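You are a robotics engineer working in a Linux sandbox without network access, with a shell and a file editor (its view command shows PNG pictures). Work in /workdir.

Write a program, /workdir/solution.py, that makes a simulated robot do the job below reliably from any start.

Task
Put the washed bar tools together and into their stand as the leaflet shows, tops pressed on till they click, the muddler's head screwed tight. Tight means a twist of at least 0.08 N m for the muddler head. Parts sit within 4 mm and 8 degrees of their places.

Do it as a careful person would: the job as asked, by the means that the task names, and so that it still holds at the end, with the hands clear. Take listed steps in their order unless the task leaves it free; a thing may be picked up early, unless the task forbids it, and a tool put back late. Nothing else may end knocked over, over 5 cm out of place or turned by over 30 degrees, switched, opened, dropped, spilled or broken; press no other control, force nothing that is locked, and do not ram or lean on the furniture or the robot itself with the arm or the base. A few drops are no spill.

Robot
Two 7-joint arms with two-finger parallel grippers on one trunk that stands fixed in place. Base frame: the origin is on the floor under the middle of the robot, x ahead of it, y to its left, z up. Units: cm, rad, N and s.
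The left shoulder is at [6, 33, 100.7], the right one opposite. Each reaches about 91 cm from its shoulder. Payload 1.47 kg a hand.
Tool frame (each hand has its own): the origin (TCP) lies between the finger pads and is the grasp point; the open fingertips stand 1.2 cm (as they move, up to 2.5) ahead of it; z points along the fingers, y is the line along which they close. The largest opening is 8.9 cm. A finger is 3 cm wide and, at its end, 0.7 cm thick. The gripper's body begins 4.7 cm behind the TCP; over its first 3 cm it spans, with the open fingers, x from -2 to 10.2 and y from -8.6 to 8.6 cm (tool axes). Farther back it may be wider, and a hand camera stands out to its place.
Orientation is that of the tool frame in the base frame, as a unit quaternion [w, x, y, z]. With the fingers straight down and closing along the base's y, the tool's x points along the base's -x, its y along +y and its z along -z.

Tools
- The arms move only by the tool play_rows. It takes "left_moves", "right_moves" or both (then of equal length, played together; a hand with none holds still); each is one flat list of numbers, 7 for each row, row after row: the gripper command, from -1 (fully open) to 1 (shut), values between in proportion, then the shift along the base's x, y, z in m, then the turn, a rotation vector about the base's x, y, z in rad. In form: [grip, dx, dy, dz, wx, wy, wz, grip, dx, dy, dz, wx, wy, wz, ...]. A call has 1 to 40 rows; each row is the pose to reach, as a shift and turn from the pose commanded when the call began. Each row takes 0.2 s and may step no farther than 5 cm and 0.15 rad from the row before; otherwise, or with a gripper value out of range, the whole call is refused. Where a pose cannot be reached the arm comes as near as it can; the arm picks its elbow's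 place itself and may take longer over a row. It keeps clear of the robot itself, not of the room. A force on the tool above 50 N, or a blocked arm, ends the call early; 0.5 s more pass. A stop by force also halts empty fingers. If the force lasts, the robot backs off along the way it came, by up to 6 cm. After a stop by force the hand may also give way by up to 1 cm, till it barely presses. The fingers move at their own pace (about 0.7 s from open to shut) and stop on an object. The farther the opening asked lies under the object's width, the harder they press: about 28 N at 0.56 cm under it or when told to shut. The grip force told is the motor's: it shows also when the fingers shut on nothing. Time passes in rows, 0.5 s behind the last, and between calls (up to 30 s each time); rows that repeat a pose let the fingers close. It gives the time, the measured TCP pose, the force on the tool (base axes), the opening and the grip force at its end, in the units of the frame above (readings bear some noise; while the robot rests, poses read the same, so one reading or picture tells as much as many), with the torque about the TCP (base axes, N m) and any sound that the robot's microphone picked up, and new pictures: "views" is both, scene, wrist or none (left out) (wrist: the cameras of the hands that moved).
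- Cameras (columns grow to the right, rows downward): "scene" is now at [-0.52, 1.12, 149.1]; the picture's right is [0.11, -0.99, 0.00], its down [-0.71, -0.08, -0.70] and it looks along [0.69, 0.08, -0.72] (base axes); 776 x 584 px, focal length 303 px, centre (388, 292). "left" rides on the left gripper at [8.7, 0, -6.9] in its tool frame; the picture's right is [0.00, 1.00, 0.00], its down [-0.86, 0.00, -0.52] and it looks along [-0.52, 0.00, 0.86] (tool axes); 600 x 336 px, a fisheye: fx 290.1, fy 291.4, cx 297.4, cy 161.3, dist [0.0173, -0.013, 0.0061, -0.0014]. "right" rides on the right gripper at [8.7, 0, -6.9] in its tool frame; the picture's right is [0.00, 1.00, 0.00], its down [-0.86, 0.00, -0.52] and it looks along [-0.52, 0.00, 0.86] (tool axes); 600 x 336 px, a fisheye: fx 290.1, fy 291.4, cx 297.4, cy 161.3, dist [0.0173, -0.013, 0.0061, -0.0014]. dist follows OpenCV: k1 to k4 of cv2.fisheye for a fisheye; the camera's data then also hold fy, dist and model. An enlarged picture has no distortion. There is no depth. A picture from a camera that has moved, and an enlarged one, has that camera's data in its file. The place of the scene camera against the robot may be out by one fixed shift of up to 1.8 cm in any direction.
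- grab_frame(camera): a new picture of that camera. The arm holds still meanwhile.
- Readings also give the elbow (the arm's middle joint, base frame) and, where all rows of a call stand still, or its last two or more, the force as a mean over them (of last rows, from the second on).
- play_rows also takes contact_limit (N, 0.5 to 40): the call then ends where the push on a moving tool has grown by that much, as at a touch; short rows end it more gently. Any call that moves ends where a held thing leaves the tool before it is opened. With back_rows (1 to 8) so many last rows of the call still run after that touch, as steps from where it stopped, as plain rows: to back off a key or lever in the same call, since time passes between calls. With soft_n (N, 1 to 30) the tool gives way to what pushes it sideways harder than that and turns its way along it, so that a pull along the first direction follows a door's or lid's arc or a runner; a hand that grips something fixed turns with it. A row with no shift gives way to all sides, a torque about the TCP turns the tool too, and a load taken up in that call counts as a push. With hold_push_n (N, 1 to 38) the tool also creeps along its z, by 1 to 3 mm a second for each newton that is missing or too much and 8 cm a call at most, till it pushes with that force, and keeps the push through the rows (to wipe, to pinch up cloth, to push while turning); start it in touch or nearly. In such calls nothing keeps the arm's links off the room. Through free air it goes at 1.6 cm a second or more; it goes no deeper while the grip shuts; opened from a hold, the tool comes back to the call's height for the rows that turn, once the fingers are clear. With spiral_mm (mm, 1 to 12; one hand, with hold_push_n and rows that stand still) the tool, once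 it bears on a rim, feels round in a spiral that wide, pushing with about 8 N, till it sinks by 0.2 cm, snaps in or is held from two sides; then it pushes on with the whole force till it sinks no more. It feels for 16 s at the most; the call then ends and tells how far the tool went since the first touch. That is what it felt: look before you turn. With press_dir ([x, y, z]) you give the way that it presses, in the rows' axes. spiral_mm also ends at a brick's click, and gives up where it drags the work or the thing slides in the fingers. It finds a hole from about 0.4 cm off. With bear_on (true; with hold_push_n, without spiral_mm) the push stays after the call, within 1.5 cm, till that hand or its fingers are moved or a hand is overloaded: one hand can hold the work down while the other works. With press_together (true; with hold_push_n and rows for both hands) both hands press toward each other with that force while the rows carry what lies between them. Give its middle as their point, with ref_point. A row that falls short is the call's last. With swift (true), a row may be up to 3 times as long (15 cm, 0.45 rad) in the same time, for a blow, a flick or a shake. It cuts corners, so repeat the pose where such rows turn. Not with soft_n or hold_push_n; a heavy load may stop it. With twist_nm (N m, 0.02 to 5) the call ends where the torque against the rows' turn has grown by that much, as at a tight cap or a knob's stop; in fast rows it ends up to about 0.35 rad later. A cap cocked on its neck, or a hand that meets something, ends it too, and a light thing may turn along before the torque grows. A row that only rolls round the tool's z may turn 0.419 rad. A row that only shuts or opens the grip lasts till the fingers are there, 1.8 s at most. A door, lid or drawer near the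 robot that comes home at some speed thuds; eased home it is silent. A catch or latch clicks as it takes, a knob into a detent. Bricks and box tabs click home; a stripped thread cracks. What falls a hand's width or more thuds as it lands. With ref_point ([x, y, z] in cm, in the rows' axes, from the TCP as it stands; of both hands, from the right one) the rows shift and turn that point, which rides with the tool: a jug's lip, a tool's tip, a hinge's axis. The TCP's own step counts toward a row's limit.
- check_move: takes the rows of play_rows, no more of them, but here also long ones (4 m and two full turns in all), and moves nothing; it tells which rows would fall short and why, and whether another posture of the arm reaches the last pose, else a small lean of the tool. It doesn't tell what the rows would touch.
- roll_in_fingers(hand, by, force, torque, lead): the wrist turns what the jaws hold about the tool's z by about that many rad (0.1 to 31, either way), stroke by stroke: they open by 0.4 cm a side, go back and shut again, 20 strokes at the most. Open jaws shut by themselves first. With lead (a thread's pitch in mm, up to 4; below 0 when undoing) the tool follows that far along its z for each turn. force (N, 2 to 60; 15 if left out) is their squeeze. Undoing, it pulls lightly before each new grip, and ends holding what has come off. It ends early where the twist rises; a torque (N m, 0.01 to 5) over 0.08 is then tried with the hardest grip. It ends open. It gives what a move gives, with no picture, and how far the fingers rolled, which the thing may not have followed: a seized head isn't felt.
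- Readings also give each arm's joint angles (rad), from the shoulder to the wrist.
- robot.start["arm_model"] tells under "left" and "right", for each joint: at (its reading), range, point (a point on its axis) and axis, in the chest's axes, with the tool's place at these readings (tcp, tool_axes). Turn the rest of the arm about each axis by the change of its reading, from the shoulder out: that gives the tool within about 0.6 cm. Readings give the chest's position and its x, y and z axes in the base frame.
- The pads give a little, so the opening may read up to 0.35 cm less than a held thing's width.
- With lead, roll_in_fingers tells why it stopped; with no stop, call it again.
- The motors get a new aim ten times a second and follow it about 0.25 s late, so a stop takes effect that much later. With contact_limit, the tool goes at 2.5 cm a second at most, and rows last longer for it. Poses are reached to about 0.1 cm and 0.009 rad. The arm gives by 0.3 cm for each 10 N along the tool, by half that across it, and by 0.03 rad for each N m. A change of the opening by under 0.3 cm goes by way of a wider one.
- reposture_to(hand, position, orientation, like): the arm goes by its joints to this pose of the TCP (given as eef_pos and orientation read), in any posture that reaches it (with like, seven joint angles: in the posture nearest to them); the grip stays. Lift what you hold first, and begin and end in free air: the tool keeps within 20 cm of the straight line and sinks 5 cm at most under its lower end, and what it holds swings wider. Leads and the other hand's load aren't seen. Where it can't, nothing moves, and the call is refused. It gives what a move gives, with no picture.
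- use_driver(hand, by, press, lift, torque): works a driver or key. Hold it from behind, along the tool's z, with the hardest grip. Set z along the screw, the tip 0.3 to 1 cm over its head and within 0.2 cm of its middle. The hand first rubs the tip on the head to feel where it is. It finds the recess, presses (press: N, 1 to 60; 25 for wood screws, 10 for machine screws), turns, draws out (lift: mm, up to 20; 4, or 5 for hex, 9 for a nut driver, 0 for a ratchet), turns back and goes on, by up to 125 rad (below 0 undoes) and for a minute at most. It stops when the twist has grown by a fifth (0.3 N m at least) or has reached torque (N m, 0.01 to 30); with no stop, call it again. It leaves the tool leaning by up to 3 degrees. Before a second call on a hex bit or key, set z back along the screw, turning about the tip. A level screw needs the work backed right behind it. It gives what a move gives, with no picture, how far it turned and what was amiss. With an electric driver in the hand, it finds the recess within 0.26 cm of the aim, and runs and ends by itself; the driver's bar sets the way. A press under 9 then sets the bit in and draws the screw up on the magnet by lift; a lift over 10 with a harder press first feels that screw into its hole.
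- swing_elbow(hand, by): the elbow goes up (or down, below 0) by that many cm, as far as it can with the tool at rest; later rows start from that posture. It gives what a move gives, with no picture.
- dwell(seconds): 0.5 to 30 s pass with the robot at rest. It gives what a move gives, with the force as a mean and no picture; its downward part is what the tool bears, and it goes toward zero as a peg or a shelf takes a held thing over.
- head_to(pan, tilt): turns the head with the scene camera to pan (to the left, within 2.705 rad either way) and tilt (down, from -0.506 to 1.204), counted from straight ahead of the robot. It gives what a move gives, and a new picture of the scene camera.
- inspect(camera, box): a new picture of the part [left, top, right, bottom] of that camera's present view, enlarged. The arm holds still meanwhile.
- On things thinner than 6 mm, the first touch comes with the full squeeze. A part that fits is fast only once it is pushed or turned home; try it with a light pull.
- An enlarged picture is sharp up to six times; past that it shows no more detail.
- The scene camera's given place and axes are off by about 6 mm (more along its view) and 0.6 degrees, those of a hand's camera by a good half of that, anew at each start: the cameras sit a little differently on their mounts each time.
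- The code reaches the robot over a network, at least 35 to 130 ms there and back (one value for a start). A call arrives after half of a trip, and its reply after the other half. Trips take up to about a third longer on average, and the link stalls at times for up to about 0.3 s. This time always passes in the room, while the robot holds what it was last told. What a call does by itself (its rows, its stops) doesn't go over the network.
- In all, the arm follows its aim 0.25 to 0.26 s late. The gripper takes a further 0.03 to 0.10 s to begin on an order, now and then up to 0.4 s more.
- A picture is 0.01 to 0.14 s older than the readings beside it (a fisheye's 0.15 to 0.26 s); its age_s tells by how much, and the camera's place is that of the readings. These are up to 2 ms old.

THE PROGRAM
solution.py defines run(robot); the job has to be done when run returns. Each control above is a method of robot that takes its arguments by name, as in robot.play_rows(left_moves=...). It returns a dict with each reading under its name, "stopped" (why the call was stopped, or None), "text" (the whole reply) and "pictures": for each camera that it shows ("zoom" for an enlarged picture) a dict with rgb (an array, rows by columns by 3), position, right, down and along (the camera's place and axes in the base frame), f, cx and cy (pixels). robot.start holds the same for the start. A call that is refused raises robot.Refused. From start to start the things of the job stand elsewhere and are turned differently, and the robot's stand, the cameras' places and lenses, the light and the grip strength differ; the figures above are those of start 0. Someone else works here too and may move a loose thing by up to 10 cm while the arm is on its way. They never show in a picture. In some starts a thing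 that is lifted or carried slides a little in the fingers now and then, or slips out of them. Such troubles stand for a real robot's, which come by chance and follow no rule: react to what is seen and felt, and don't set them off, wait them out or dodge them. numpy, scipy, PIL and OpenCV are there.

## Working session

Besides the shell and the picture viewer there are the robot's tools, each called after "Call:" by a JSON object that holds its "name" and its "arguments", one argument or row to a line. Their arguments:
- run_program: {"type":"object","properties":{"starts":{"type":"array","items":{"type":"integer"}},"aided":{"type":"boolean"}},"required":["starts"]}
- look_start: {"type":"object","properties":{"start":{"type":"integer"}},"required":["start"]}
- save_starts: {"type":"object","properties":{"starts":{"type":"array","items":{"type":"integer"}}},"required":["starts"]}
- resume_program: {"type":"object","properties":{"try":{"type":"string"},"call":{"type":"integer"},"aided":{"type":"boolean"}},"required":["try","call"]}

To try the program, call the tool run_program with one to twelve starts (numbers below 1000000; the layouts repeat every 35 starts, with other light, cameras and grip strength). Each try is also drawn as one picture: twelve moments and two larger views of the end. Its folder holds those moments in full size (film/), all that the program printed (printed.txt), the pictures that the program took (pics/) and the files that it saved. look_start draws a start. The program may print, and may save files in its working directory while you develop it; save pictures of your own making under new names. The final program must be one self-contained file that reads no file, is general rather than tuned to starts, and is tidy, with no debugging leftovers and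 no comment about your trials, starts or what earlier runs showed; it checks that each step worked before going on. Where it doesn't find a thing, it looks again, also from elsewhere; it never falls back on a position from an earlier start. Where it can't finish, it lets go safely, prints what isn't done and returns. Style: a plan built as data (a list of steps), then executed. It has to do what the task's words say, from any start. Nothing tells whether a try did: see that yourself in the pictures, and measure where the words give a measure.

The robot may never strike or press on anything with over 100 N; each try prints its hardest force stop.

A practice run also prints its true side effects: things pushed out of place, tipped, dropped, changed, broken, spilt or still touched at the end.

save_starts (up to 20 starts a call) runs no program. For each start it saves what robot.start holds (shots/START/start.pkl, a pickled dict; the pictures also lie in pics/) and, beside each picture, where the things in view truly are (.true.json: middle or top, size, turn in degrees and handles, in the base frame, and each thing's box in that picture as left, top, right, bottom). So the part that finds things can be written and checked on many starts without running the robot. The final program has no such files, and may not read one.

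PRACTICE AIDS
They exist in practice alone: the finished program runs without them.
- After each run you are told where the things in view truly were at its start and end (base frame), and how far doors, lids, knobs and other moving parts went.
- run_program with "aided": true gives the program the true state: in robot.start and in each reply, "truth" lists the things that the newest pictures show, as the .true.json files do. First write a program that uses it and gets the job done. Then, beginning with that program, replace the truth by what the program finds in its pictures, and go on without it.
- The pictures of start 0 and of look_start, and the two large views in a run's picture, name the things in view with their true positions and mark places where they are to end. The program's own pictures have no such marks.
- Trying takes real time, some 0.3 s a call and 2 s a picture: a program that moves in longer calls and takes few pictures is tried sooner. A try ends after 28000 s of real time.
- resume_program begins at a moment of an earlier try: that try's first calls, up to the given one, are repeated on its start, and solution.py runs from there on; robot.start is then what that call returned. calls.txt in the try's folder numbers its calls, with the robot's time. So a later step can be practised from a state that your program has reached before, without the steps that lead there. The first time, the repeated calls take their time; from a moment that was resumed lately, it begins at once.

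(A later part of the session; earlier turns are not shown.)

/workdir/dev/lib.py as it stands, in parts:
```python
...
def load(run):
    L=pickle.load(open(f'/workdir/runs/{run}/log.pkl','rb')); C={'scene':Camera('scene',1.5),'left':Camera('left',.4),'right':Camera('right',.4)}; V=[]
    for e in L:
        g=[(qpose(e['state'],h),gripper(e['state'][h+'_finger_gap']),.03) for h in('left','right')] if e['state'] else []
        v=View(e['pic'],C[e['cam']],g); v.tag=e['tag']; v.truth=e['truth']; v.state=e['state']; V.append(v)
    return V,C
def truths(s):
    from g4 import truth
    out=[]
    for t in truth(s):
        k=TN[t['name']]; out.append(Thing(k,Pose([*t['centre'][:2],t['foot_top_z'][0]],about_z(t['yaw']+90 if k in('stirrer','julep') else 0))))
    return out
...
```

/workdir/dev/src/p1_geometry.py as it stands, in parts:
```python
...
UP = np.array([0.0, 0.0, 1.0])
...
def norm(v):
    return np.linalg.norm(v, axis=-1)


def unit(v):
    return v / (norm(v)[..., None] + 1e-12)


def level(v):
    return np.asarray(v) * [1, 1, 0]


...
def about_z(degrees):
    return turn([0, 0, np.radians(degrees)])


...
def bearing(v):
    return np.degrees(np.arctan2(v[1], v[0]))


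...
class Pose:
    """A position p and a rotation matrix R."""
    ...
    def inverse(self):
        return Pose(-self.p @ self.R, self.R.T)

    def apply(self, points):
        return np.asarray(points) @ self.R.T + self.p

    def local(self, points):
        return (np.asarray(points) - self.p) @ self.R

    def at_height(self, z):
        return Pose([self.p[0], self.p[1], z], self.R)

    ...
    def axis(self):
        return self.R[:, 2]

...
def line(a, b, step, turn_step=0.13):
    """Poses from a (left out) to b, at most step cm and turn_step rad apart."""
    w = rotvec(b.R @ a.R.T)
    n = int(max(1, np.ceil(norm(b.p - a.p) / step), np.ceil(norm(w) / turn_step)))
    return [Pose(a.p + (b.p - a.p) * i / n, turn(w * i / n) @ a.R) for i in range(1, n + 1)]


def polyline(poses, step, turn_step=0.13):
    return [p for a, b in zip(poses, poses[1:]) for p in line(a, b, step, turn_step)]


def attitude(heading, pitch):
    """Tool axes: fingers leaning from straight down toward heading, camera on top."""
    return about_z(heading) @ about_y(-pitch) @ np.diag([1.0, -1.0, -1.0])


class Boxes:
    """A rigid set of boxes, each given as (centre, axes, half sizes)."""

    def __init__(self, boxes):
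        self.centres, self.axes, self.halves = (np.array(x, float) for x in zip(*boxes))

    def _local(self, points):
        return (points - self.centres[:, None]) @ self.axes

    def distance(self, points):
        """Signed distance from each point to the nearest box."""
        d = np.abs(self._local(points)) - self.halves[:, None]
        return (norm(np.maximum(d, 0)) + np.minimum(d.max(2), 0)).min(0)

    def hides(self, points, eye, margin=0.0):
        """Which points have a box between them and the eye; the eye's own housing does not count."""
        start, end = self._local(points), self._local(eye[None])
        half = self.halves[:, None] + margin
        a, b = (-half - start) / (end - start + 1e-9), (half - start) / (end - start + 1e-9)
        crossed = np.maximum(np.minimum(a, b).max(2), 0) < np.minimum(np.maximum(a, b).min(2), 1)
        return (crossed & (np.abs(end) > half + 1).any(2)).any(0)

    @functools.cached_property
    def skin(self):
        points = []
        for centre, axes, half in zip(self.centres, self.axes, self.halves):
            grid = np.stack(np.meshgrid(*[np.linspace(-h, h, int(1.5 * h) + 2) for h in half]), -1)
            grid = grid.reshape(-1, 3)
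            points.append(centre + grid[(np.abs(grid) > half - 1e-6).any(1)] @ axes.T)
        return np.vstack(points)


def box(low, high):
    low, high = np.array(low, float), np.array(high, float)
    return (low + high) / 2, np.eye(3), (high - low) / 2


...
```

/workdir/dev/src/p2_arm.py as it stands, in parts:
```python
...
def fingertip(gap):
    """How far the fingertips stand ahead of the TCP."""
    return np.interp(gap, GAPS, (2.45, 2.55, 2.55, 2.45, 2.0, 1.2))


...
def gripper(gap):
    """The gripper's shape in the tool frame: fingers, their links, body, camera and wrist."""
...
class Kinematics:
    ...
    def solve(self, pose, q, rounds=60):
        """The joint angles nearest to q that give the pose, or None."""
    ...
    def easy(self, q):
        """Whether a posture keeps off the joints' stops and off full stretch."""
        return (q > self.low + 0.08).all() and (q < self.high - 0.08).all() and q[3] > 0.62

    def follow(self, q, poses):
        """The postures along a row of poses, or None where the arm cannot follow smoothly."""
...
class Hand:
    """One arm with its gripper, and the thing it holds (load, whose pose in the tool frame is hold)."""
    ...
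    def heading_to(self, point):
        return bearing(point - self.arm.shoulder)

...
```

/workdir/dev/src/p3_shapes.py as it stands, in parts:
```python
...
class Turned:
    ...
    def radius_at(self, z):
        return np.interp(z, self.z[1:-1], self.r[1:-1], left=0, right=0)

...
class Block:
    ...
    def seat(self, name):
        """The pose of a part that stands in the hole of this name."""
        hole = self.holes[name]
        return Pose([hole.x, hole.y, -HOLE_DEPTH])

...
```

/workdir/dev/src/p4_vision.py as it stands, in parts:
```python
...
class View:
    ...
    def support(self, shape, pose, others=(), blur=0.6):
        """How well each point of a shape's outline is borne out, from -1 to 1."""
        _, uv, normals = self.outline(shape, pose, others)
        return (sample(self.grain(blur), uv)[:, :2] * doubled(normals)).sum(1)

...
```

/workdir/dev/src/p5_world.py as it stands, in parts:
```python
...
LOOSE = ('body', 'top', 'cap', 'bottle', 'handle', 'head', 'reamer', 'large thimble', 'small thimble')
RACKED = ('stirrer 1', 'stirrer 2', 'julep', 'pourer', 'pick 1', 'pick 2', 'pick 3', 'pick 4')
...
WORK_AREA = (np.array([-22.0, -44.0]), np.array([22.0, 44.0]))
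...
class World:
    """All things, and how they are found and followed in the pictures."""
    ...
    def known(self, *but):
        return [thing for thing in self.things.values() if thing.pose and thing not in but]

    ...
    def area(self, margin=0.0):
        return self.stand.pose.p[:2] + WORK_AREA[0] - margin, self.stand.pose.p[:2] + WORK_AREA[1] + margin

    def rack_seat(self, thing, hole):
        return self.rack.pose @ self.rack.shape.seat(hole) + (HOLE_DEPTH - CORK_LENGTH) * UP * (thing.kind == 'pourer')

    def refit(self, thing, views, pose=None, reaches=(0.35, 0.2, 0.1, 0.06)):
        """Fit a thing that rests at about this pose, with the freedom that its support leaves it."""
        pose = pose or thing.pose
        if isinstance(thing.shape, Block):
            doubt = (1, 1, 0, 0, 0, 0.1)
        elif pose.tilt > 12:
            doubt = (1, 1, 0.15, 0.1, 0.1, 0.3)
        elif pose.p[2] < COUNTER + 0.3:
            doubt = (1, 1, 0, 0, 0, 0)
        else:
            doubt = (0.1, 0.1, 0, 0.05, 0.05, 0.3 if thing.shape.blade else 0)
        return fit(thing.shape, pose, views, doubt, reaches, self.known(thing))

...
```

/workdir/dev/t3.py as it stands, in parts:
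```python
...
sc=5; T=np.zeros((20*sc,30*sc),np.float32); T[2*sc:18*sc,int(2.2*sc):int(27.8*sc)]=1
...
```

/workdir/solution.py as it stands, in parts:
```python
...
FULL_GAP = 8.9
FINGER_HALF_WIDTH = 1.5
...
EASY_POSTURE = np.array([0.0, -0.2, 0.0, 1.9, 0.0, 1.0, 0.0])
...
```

```bash
cd /workdir/dev; which git && (git init -q . 2>/dev/null; git add src lib.py; git -c user.name=a -c user.email=a@b commit -qm base); python3 - <<'E'
import re
f='src/p1_geometry.py'; s=open(f).read()
a=s.index("    def __init__(self, boxes):"); b=s.index("    @functools.cached_property\n    def skin")
s=s[:a]+'''    def __init__(self, boxes):
        self.centres, self.axes, self.halves = (np.array(x, float) for x in zip(*boxes))
        self._rows = self.axes.transpose(2, 0, 1).copy()
        self._origins, self._halves = (self._rows * self.centres).sum(2)[..., None], self.halves.T[..., None]

    def _local(self, points):
        """The points' coordinates by axis, box and point."""
        return self._rows @ points.T - self._origins

    def distance(self, points):
        """Signed distance from each point to the nearest box."""
        d = np.abs(self._local(points)) - self._halves
        return (np.sqrt((np.maximum(d, 0) ** 2).sum(0)) + np.minimum(d.max(0), 0)).min(0)

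    def hides(self, points, eye, margin=0.0):
        """Which points have a box between them and the eye; the eye's own housing does not count."""
        start, end, half = self._local(points), self._local(eye[None]), self._halves + margin
        a, b = (-half - start) / (end - start + 1e-9), (half - start) / (end - start + 1e-9)
        crossed = np.maximum(np.minimum(a, b).max(0), 0) < np.minimum(np.maximum(a, b).min(0), 1)
        return (crossed & (np.abs(end) > half + 1).any(0)).any(0)

    @functools.cached_property
    def bounds(self):
        return self.skin.min(0), self.skin.max(0)

'''+s[b:]
s=s.replace("    return np.linalg.norm(v, axis=-1)","    return np.sqrt(np.einsum('...i,...i', v, v))")
open(f,'w').write(s)
E
cat > src/p6_planner.py <<'E'


# --------------------------------------------------------------------------
# Planning grips and paths that touch nothing else
# --------------------------------------------------------------------------

# For each kind: heights of the fingers' lowest corner over its foot, and leans of the tool, best first.
GRIPS = {
    'body': ((6.5, 7.6), (30, 20, 40)), 'top': ((3.85,), (25, 15, 35)), 'cap': ((0.5,), (25, 15, 35)),
    'bottle': ((7.7,), (30, 20, 40)), 'pourer': ((1.85,), (20, 28, 12, 36)), 'handle': ((9, 10.4), (30, 20, 40)),
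    'head': ((0.7,), (22, 30, 14, 38)), 'reamer': ((7.3,), (30, 20, 40)), 'large thimble': ((4, 4.8), (30, 20, 40)),
    'small thimble': ((3.6,), (30, 20, 40)), 'pick': ((6.7, 5.9), (33, 25, 40, 17)),
    'stirrer': ((9.4, 8), (33, 25, 40)), 'julep': ((3.8,), (46, 54, 60)),
}
# Boxes in the stand's frame that are taken to be full of other things.
BEYOND_WORK_AREA = Boxes([box([-23, 44, -5], [40, 99, 4]), box([-23, -99, -5], [40, -46, 4]),
                          box([17, -99, -5], [40, -39, 32]), box([31, -99, -5], [60, 99, 60])])
# Heights on the handle and leans of the tool for holding it while its head is screwed on.
HOLDS = ((7.6, 88), (8.4, 88), (6.8, 82))
ROOMY, AMPLE, TIGHT = 1.6, 1.2, 0.45
CRUISE = 97.0
LIFT = 1.6

Grip = namedtuple('Grip', 'tool width')
Way = namedtuple('Way', 'hand tool hover opening posture room merit')
Transfer = namedtuple('Transfer', 'grip pick place')
Stroke = namedtuple('Stroke', 'way angle')
Goal = namedtuple('Goal', 'pose depth host')


def corner_grip(shape, height, pitch):
    """A grip on the part's flanks, as the tool's pose in the part's frame and the width held."""
    R = attitude(0, pitch)
    span = height + np.linspace(0.1, min(4.5, 3 / np.sin(np.radians(pitch))), 20)
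    width = round(2 * float(shape.radius_at(span).max()), 2)
    return Grip(Pose([-0.4, 0, height] - R @ [-FINGER_HALF_WIDTH, 0, fingertip(width)], R), width)


def cross_grip(shape, height, pitch, depth):
    """A grip across the part, whose axis passes that deep between the fingers."""
    R = attitude(0, pitch)
    width = round(2 * float(shape.radius_at(height + np.linspace(-1.4, 1.4, 15)).max()), 2)
    return Grip(Pose(height * UP - R @ [0, 0, fingertip(width) - depth], R), width)


def grips(thing):
    return [corner_grip(thing.shape, height, pitch) for height, pitch in itertools.product(*GRIPS[thing.kind])]


def spun(pose, degrees):
    return pose @ Pose(R=about_z(degrees))


def fan(step, count):
    """Angles to both sides of 0, smallest first."""
    return sorted(range(-count * step, count * step + 1, step), key=abs)


def lowest(tool, gap):
    return (gripper(gap).skin @ tool.R[2]).min() + tool.p[2]


def at_cruise(tool, gap):
    """The pose, lifted if need be till the gripper is above all loose things."""
    return tool + max(0, CRUISE - lowest(tool, gap)) * UP


def parked(hand):
    return Pose([38, hand.side * 48, 114], attitude(-hand.side * 10, 30))


def clearance(points, tool, gap, limit=ROOMY):
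    """The distance from the gripper to the nearest of the points, up to the limit."""
    shape, (x, y, z) = gripper(gap), tool.R.T @ points.T - (tool.p @ tool.R)[:, None]
    low, high = shape.bounds[0] - limit, shape.bounds[1] + limit
    near = (z > low[2]) & (z < high[2]) & (y > low[1]) & (y < high[1]) & (x > low[0]) & (x < high[0])
    return shape.distance(np.c_[x[near], y[near], z[near]]).min(initial=limit)


class Space:
    """Everything that a hand must keep clear of; the fingers may come close to the host of their part."""

    def __init__(self, world, *ignored, host=None, extra=()):
        things = world.known(*ignored)
        self.stand = world.stand.pose
        self.host = host.cloud() if host else np.zeros((0, 3))
        self.blocks = [thing for thing in things if isinstance(thing.shape, Block)]
        clouds = [thing.cloud() for thing in things if thing not in self.blocks and thing is not host]
        clouds += [thing.pose.apply(thing.shape.skin + 2 * thing.shape.skin_normals)
                   for thing in things if thing.kind in ('carafe', 'kettle')]
        self.points = np.vstack([*clouds, *extra, np.zeros((1, 3))])
        self.tree = cKDTree(self.points)

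    def over_surfaces(self, points):
        """How far each point is from the counter and the blocks."""
        return np.min([points[:, 2] - COUNTER,
                       *(block.shape.solid.distance(block.pose.local(points)) for block in self.blocks)], 0)

    def room(self, tool, gap, limit=ROOMY):
        """The gripper's clearance, up to the limit; the fingertips may all but touch a support."""
        shape = gripper(gap)
        skin = tool.apply(shape.skin)
        low = skin[:, 2] < COUNTER + 7
        surfaces = self.over_surfaces(skin[low])
        surfaces[(shape.skin[low, 2] > -1) & (surfaces > 0.12)] += AMPLE
        beyond = BEYOND_WORK_AREA.distance(self.stand.local(skin[::9])) + TIGHT
        return min(clearance(self.points, tool, gap, limit), surfaces.min(initial=limit), beyond.min())

    def room_for_part(self, shape, pose, limit=ROOMY):
        return min(self.tree.query(pose.apply(shape.skin[::2]), distance_upper_bound=limit)[0].min(), limit)

    def room_for_arm(self, hand, posture):
        limbs = hand.arm.limbs(posture)
        over_counter = limbs.skin[self.stand.local(limbs.skin)[:, 0] > WORK_AREA[0][0] - 2]
        return min(limbs.distance(self.points[::3]).min(), over_counter[:, 2].min(initial=np.inf) - COUNTER)


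class Planner:
    def __init__(self, world):
        self.world = world

    def posture(self, hand, tool):
        """An easy posture for a pose of the tool, or None."""
        seeds = [EASY_POSTURE + [-np.radians(hand.heading_to(tool.p)), 0, 0, 0, 0, 0, roll] for roll in (0, 2, -2)]
        if tool.axis[2] > -0.3:
            seeds = [LEVEL_POSTURE * [hand.side, 1, hand.side, 1, hand.side, 1, hand.side]]
        elif tool.R[2, 0] > 0.15 and tool.axis[0] > 0:
            seeds = seeds[:1]
        for seed in seeds:
            q = hand.arm.solve(tool, seed, 30)
            if q is not None and hand.arm.easy(q):
                return q
        return None

    def way(self, hand, thing, pose, grip, space, lift):
        """The roomiest way for the hand to come to, or leave, a grip on the thing at this pose, or None."""
        tool = pose @ grip.tool
        room = min(space.room(tool + z * UP, grip.width) for z in np.linspace(0, lift, int(lift / 1.7) + 2))
        posture = self.posture(hand, tool) if room >= TIGHT else None
        if posture is None or space.room_for_arm(hand, posture) < 1:
            return None
        cloud, ahead = np.vstack([pose.apply(thing.shape.skin), space.host]), unit(level(tool.axis))
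        back = (cloud @ ahead).min() - (tool.apply([FINGER_HALF_WIDTH, 0, 2.55]) @ ahead) - 1.2
        exits = [UP * (cloud[:, 2].max() + 1.2 - lowest(tool, grip.width))] if tool.axis[2] < -0.3 else []
        if tool.axis @ ahead > 0.3:
            exits += [tool.axis * back / (tool.axis @ ahead), ahead * back]
        strain = 0.12 * (np.abs(posture - EASY_POSTURE)[[2, 4, 6]].sum() + 2 * max(0, 1.1 - posture[3]))
        strain += 0.3 * (abs(posture[5]) < 0.12)
        best = None
        for rank, (shift, slack) in enumerate(itertools.product(exits, (1.8, 1.2))):
            opening, hover, free = min(round(grip.width + slack, 2), FULL_GAP), tool + shift, room
            needed = max(TIGHT, best.merit + strain + 0.05 * rank if best else 0)
            for p in [tool, *polyline([tool, hover, hover + 3 * UP], 1.3)]:
                if free >= needed:
                    free = min(free, space.room(p, opening)) if clearance(cloud, p, opening, 0.3) >= 0.2 else 0
            if free >= needed and hand.arm.follow(posture, polyline([tool, hover, at_cruise(hover, opening) + UP], 3)):
                best = Way(hand, tool, hover, opening, posture, free, free - 0.05 * rank - strain)
        return best

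    def best_way(self, hand, thing, pose, grip, space, lift, spins=None):
        """The best way to a grip over all turns about the part's axis, or None."""
        natural = hand.heading_to(pose.p) - pose.yaw
        poses = [spun(pose, spin) for spin in spins or [natural + by for by in fan(15, 6)]]
        bounds = [space.room(p @ grip.tool, min(round(grip.width + 1.2, 2), FULL_GAP)) for p in poses]
        best = None
        for bound, pose in sorted(zip(bounds, poses), key=lambda pair: -round(pair[0], 1)):
            if bound < TIGHT or (best and best.room > bound - 0.15):
                break
            way = self.way(hand, thing, pose, grip, space, lift)
            if way and (not best or way.merit > best.merit):
                best = way
        return best

    def transfer(self, thing, goal, ignored=()):
        """The best hand, grip and ways to take a thing and bring it to the goal, or None."""
        space, whole = Space(self.world, thing, *ignored, host=goal.host), Space(self.world, thing, *ignored)
        lift = self.world.sunk(thing) + LIFT
        best, best_merit = None, -np.inf
        hands = sorted(self.world.hands, key=lambda hand: -hand.side * (thing.pose.p[1] + goal.pose.p[1]))
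        for (h, hand), (g, grip) in itertools.product(enumerate(hands), enumerate(grips(thing))):
            for spins in [[s] for s in fan(6, 11)] if thing.shape.blade else [None]:
                place = self.best_way(hand, thing, goal.pose, grip, space, goal.depth + LIFT, spins)
                pick = place and self.best_way(hand, thing, thing.pose, grip, whole, lift, spins)
                if not pick:
                    continue
                merit = min(pick.merit, place.merit) + 0.2 * (pick.merit + place.merit) - 0.04 * g - 0.05 * h
                if merit > best_merit and self.route(hand, pick.tool + lift * UP, pick.posture,
                                                     place.tool + (goal.depth + LIFT) * UP, grip.width, whole,
                                                     (thing.shape, grip.tool.inverse()))[0]:
                    best, best_merit = Transfer(grip, pick, place), merit
                    if min(pick.room, place.room) >= AMPLE:
                        return best
        return best

    def screwing(self, head, handle, ignored=()):
        """Ways for one hand to hold the handle from the front and for the other to turn the head, or None."""
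        best, best_merit = None, -np.inf
        space = Space(self.world, handle, head, *ignored)
        for holder, turner in itertools.permutations(self.world.hands):
            holds = [self.way(holder, handle, spun(handle.pose, heading - handle.pose.yaw),
                              cross_grip(handle.shape, height, pitch, 1.2), space, 0)
                     for (height, pitch), heading in itertools.product(HOLDS, fan(8, 4))]
            for hold in sorted(filter(None, holds), key=lambda way: -round(way.room, 1))[:6]:
                stroke = self.stroke(turner, head, handle, hold)
                merit = stroke and min(hold.room, stroke.way.room) + stroke.angle / 100
                if stroke and merit > best_merit:
                    best, best_merit = (hold, stroke), merit
                if best_merit > AMPLE + 0.7:
                    return best
        return best

    def stroke(self, hand, head, handle, hold):
        """The longest clockwise turn of the head that keeps clear of the holding hand, or None."""
        holder = hold.tool.apply(gripper(hold.opening).skin)
        space, best, best_merit = Space(self.world, head, host=handle, extra=[holder]), None, 0
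        for grip in grips(head):
            start = None
            for heading in range(80, -81, -10):
                pose = spun(head.pose, heading - head.pose.yaw)
                tool = pose @ grip.tool
                free = min(space.room(tool + z * UP, grip.width + 1.2) for z in (0, -0.6))
                postures = start and free > 0.8 and hand.arm.follow(posture, [tool])
                if postures and angle < 90:
                    posture, angle, room = postures[-1], angle + 10, min(room, free)
                    if angle >= 40 and angle + 40 * room > best_merit:
                        best, best_merit = Stroke(start._replace(room=room), angle), angle + 40 * room
                else:
                    start = free > 0.8 and self.way(hand, head, pose, grip, space, 0)
                    posture, angle, room = start and start.posture, 0, free
        return best

    def route(self, hand, start, posture, goal, gap, space, load=None):
        """The corners of a clear path that the arm can follow, and its last posture.

        A load, given as its shape and its pose in the tool frame, is kept low.
        """
        def clear(tool):
            if not load:
                return space.room(tool, gap, 3) > 2.5
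            shape, part = load[0], tool @ load[1]
            return (space.room_for_part(shape, part) > 1.3 and space.over_surfaces(part.apply(shape.skin)).min() > 1.3
                    and space.room(tool, gap) > 1.5)

        floor = min(start.p[2], goal.p[2])
        if not load:
            floor = min(CRUISE + max(pose.p[2] - lowest(pose, gap) for pose in (start, goal)), 112)
        for height, pull in itertools.product(np.arange(floor, 122, 1.0), (0, 7, 14)):
            a, b = (pose.at_height(max(height, pose.p[2])) for pose in (start, goal))
            middle = line(a, b, norm(b.p - a.p) / 1.99 + 1e-6, 9)[0] + [-pull, 0, 0]
            if pull and load and middle.p[0] < self.world.area()[0][0] + 6:
                continue
            across = [a, middle, b] if pull else [a, b]
            if all(clear(tool) for tool in [a, b, *polyline(across, 1.5)]):
                postures = hand.arm.follow(posture, polyline([start, *across, goal], 2.5))
                if postures and min(space.room_for_arm(hand, q) for q in postures[::3]) > 1:
                    return [*across, goal], postures[-1]
        return None, None
E
python3 - <<'E'
f='/workdir/dev/src/p5_world.py'; s=open(f).read()
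s=s.replace('''    def refit(self, thing''','''    def sunk(self, thing):
        """How far a thing must rise to come out of whatever it stands in."""
        foot = thing.pose.p
        rims = [other.cloud()[:, 2].max() for other in self.known(thing)
                if other.pose.p[2] < foot[2] + HOLE_DEPTH + 1 and (
                    other.shape.solid.distance(other.pose.local(foot[None]))[0] < 0 if isinstance(other.shape, Block)
                    else other.pose.p[2] < foot[2] - 1 and norm(level(foot - other.pose.p)) < 1)]
        return max(0, max(rims, default=0) - foot[2])

    def refit(self, thing''')
open(f,'w').write(s)
E
cat > t9.py <<'E'
from lib import *
from g4 import truth
class FakeLink:
    def __init__(s,st): s.readings=st
def world_for(s):
    st=pickle.load(open(f'../shots/{s}/start.pkl','rb')); L=FakeLink(st); H=[Hand(L,'left'),Hand(L,'right')]; w=World(H); T=truths(s)
    S=pickle.load(open('stands.pkl','rb'))[s]; w.stand.pose=Pose([*S,84]); j=[t for t in T if t.kind=='julep'][0]; w.rack.pose=j.pose+[0,0,3.2]
    for t in T:
        if t.kind in LOOSE: w[t.kind].pose=t.pose
    for n in RACKED: w[n].pose=w.rack_seat(w[n],n)
    for k,p in(('red syrup',(-5.2,38.2)),('green syrup',(-13.7,40.7)),('carafe',(19.75,15.15)),('kettle',(25.4,-10.4)),('cup 1',(10,-51.5)),('cup 2',(-5,-55))): w[k].pose=w.stand.pose+[*p,-4]
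    return w,H
ORDER=['body','top','cap','stirrer 2','julep','stirrer 1','reamer','handle','bottle','pourer','head','large thimble','small thimble','pick 1','pick 2','pick 3','pick 4']
ON={'top':('body',8.9,.9),'cap':('top',3.7,1.45),'pourer':('bottle',8,1.6),'head':('handle',12.9,.9)}
if __name__=='__main__':
  for s in eval(sys.argv[1]):
    w,H=world_for(s); P=Planner(w); out=[]; t0=time.time()
    print(s,w.stand.pose.p,[n for n in LOOSE if not w[n].pose])
    for n in ORDER:
        t=w[n]; goal=Goal(w[ON[n][0]].pose+ON[n][1]*UP,ON[n][2],w[ON[n][0]]) if n in ON else Goal(w.stand.pose@w.stand.shape.seat(n),3.2,None)
        if not t.pose: t.pose=goal.pose; continue
        waiting=[o for o in w.known(t) if o.name in LOOSE and o.pose.p[2]<80.3]
        tr=P.transfer(t,goal); flag=''
        if not tr: tr=P.transfer(t,goal,waiting); flag=' BLOCKED'
        if not tr: out.append(f'{n}:NONE')
        else:
            h=tr.pick.hand
            for y in tr[1:]:
                if not P.route(h,y.hover,h.arm.solve(y.hover,y.posture),parked(h),y.opening,Space(w,t))[0]: flag+=' NOPARK'
            hd=lambda y:bearing(y.tool.axis)
            if len(sys.argv)>2 or flag or min(tr.pick.room,tr.place.room)<.9: out.append('%s:%s p%.0f h%.0f/%.0f r%.1f/%.1f%s'%(n,h.name[0],180-tr.pick.tool.tilt,hd(tr.pick),hd(tr.place),tr.pick.room,tr.place.room,flag))
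        t.pose=goal.pose
        if n=='head':
            t1=time.time(); sc=P.screwing(t,w['handle'])
            if not sc: sc=P.screwing(t,w['handle'],waiting); out.append('BLOCKED')
            out.append('SCREW %s p%.0f h%.0f z%.1f r%.1f | p%.0f h%.0f a%d r%.1f %.0fs'%(sc[0].hand.name,180-sc[0].tool.tilt,hd(sc[0]),sc[0].tool.p[2],sc[0].room,180-sc[1].way.tool.tilt,hd(sc[1].way),sc[1].angle,sc[1].way.room,time.time()-t1) if sc else 'SCREW NONE')
    print('   %.0fs'%(time.time()-t0),'; '.join(out),flush=True)
E
export OMP_NUM_THREADS=1 OPENBLAS_NUM_THREADS=1; (timeout 550 python3 t9.py "range(0,10)" > /tmp/o1 2>&1 & timeout 550 python3 t9.py "range(10,20)" > /tmp/o2 2>&1; wait); cat /tmp/o1 /tmp/o2
```

```text
0 [71.213  6.819 84.   ] []
   23s BLOCKED; SCREW left p88 h0 z88.4 r1.1 | p22 h50 a80 r1.1 5s
1 [61.249  6.765 84.   ] []
   15s BLOCKED; SCREW left p82 h-8 z87.8 r1.2 | p14 h40 a90 r1.1 1s; small thimble:r p30 h5/56 r1.6/0.8; pick 3:l p25 h-44/-51 r1.6/0.8
2 [66.241  6.841 84.   ] []
   20s julep:r p46 h45/48 r1.2/1.6 BLOCKED; SCREW left p82 h-8 z87.8 r1.2 | p14 h40 a90 r1.1 1s
3 [61.195 -3.235 84.   ] []
   14s julep:r p46 h48/48 r0.6/1.6; SCREW left p82 h16 z87.8 r0.8 | p14 h70 a90 r1.0 1s; pick 3:l p33 h-48/17 r1.6/0.8
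4 [71.201 -3.12  84.   ] []
   24s julep:r p46 h47/48 r1.2/1.6 BLOCKED; BLOCKED; SCREW left p82 h-8 z87.8 r1.2 | p14 h40 a90 r1.1 1s; pick 3:r p33 h7/19 r1.6/0.8
5 [71.171  6.815 84.   ] []
   19s BLOCKED; SCREW left p88 h0 z88.4 r1.1 | p22 h50 a80 r1.1 4s
6 [66.215  1.763 84.   ] []
   15s SCREW left p88 h8 z88.4 r0.9 | p14 h70 a90 r1.0 2s; pick 3:l p25 h-45/-52 r1.6/0.8
7 [71.226 -8.205 84.   ] []
   19s SCREW left p82 h16 z87.8 r0.8 | p14 h70 a90 r1.0 2s; pick 3:r p33 h3/15 r1.6/0.8
8 [61.214  1.766 84.   ] []
   16s SCREW left p82 h-8 z87.8 r1.2 | p14 h40 a90 r1.1 1s; small thimble:r p30 h-3/52 r1.6/0.6; pick 3:l p25 h-47/-55 r1.6/0.7
9 [66.183  6.782 84.   ] []
   21s BLOCKED; SCREW left p82 h-8 z87.8 r1.2 | p14 h40 a90 r1.1 1s; small thimble:r p30 h4/53 r1.6/0.7
10 [71.2  6.8 84. ] []
   22s SCREW left p88 h-8 z88.4 r1.1 | p22 h40 a70 r1.1 5s
11 [66.2 11.8 84. ] []
   14s SCREW left p82 h0 z87.8 r0.8 | p14 h50 a70 r1.1 1s
12 [71.2  6.8 84. ] []
   17s SCREW left p88 h0 z89.2 r0.5 | p22 h50 a80 r0.9 1s
13 [71.2 -3.2 84. ] []
   17s cap:l p25 h-13/-23 r1.6/1.6 BLOCKED; SCREW left p82 h-8 z87.8 r1.2 | p14 h40 a90 r1.1 1s; pick 3:r p33 h8/19 r1.6/0.8
14 [61.2  6.8 84. ] []
   14s BLOCKED; SCREW left p82 h-8 z87.8 r1.2 | p14 h40 a90 r1.1 1s; pick 3:l p25 h-43/-51 r1.6/0.8
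15 [56.2  6.8 84. ] []
   15s julep:r p46 h42/48 r1.2/1.6 BLOCKED; SCREW left p82 h-16 z87.8 r1.0 | p14 h30 a90 r1.1 0s; pick 3:l p25 h-46/-54 r1.6/0.8
16 [61.2  1.8 84. ] []
   17s SCREW left p88 h8 z88.4 r0.9 | p14 h70 a90 r1.0 2s; pick 3:l p25 h-49/-54 r1.6/0.7
17 [56.2 -8.2 84. ] []
   15s julep:r p46 h48/48 r1.2/1.6 BLOCKED; SCREW left p88 h16 z89.2 r0.5 | p14 h70 a90 r1.0 0s; pick 3:l p25 h-54/-49 r1.6/0.7
18 [66.2 -8.2 84. ] []
   20s stirrer 2:r p33 h-4/-6 r1.0/0.6; BLOCKED; SCREW left p82 h-8 z87.8 r1.2 | p14 h40 a90 r1.1 1s
19 [66.2  6.8 84. ] []
   16s BLOCKED; SCREW left p82 h-8 z87.8 r1.2 | p14 h40 a90 r1.1 1s; small thimble:r p30 h41/53 r1.6/0.7which: no git in (/usr/local/sbin:/usr/local/bin:/usr/sbin:/usr/bin:/sbin:/bin)
```

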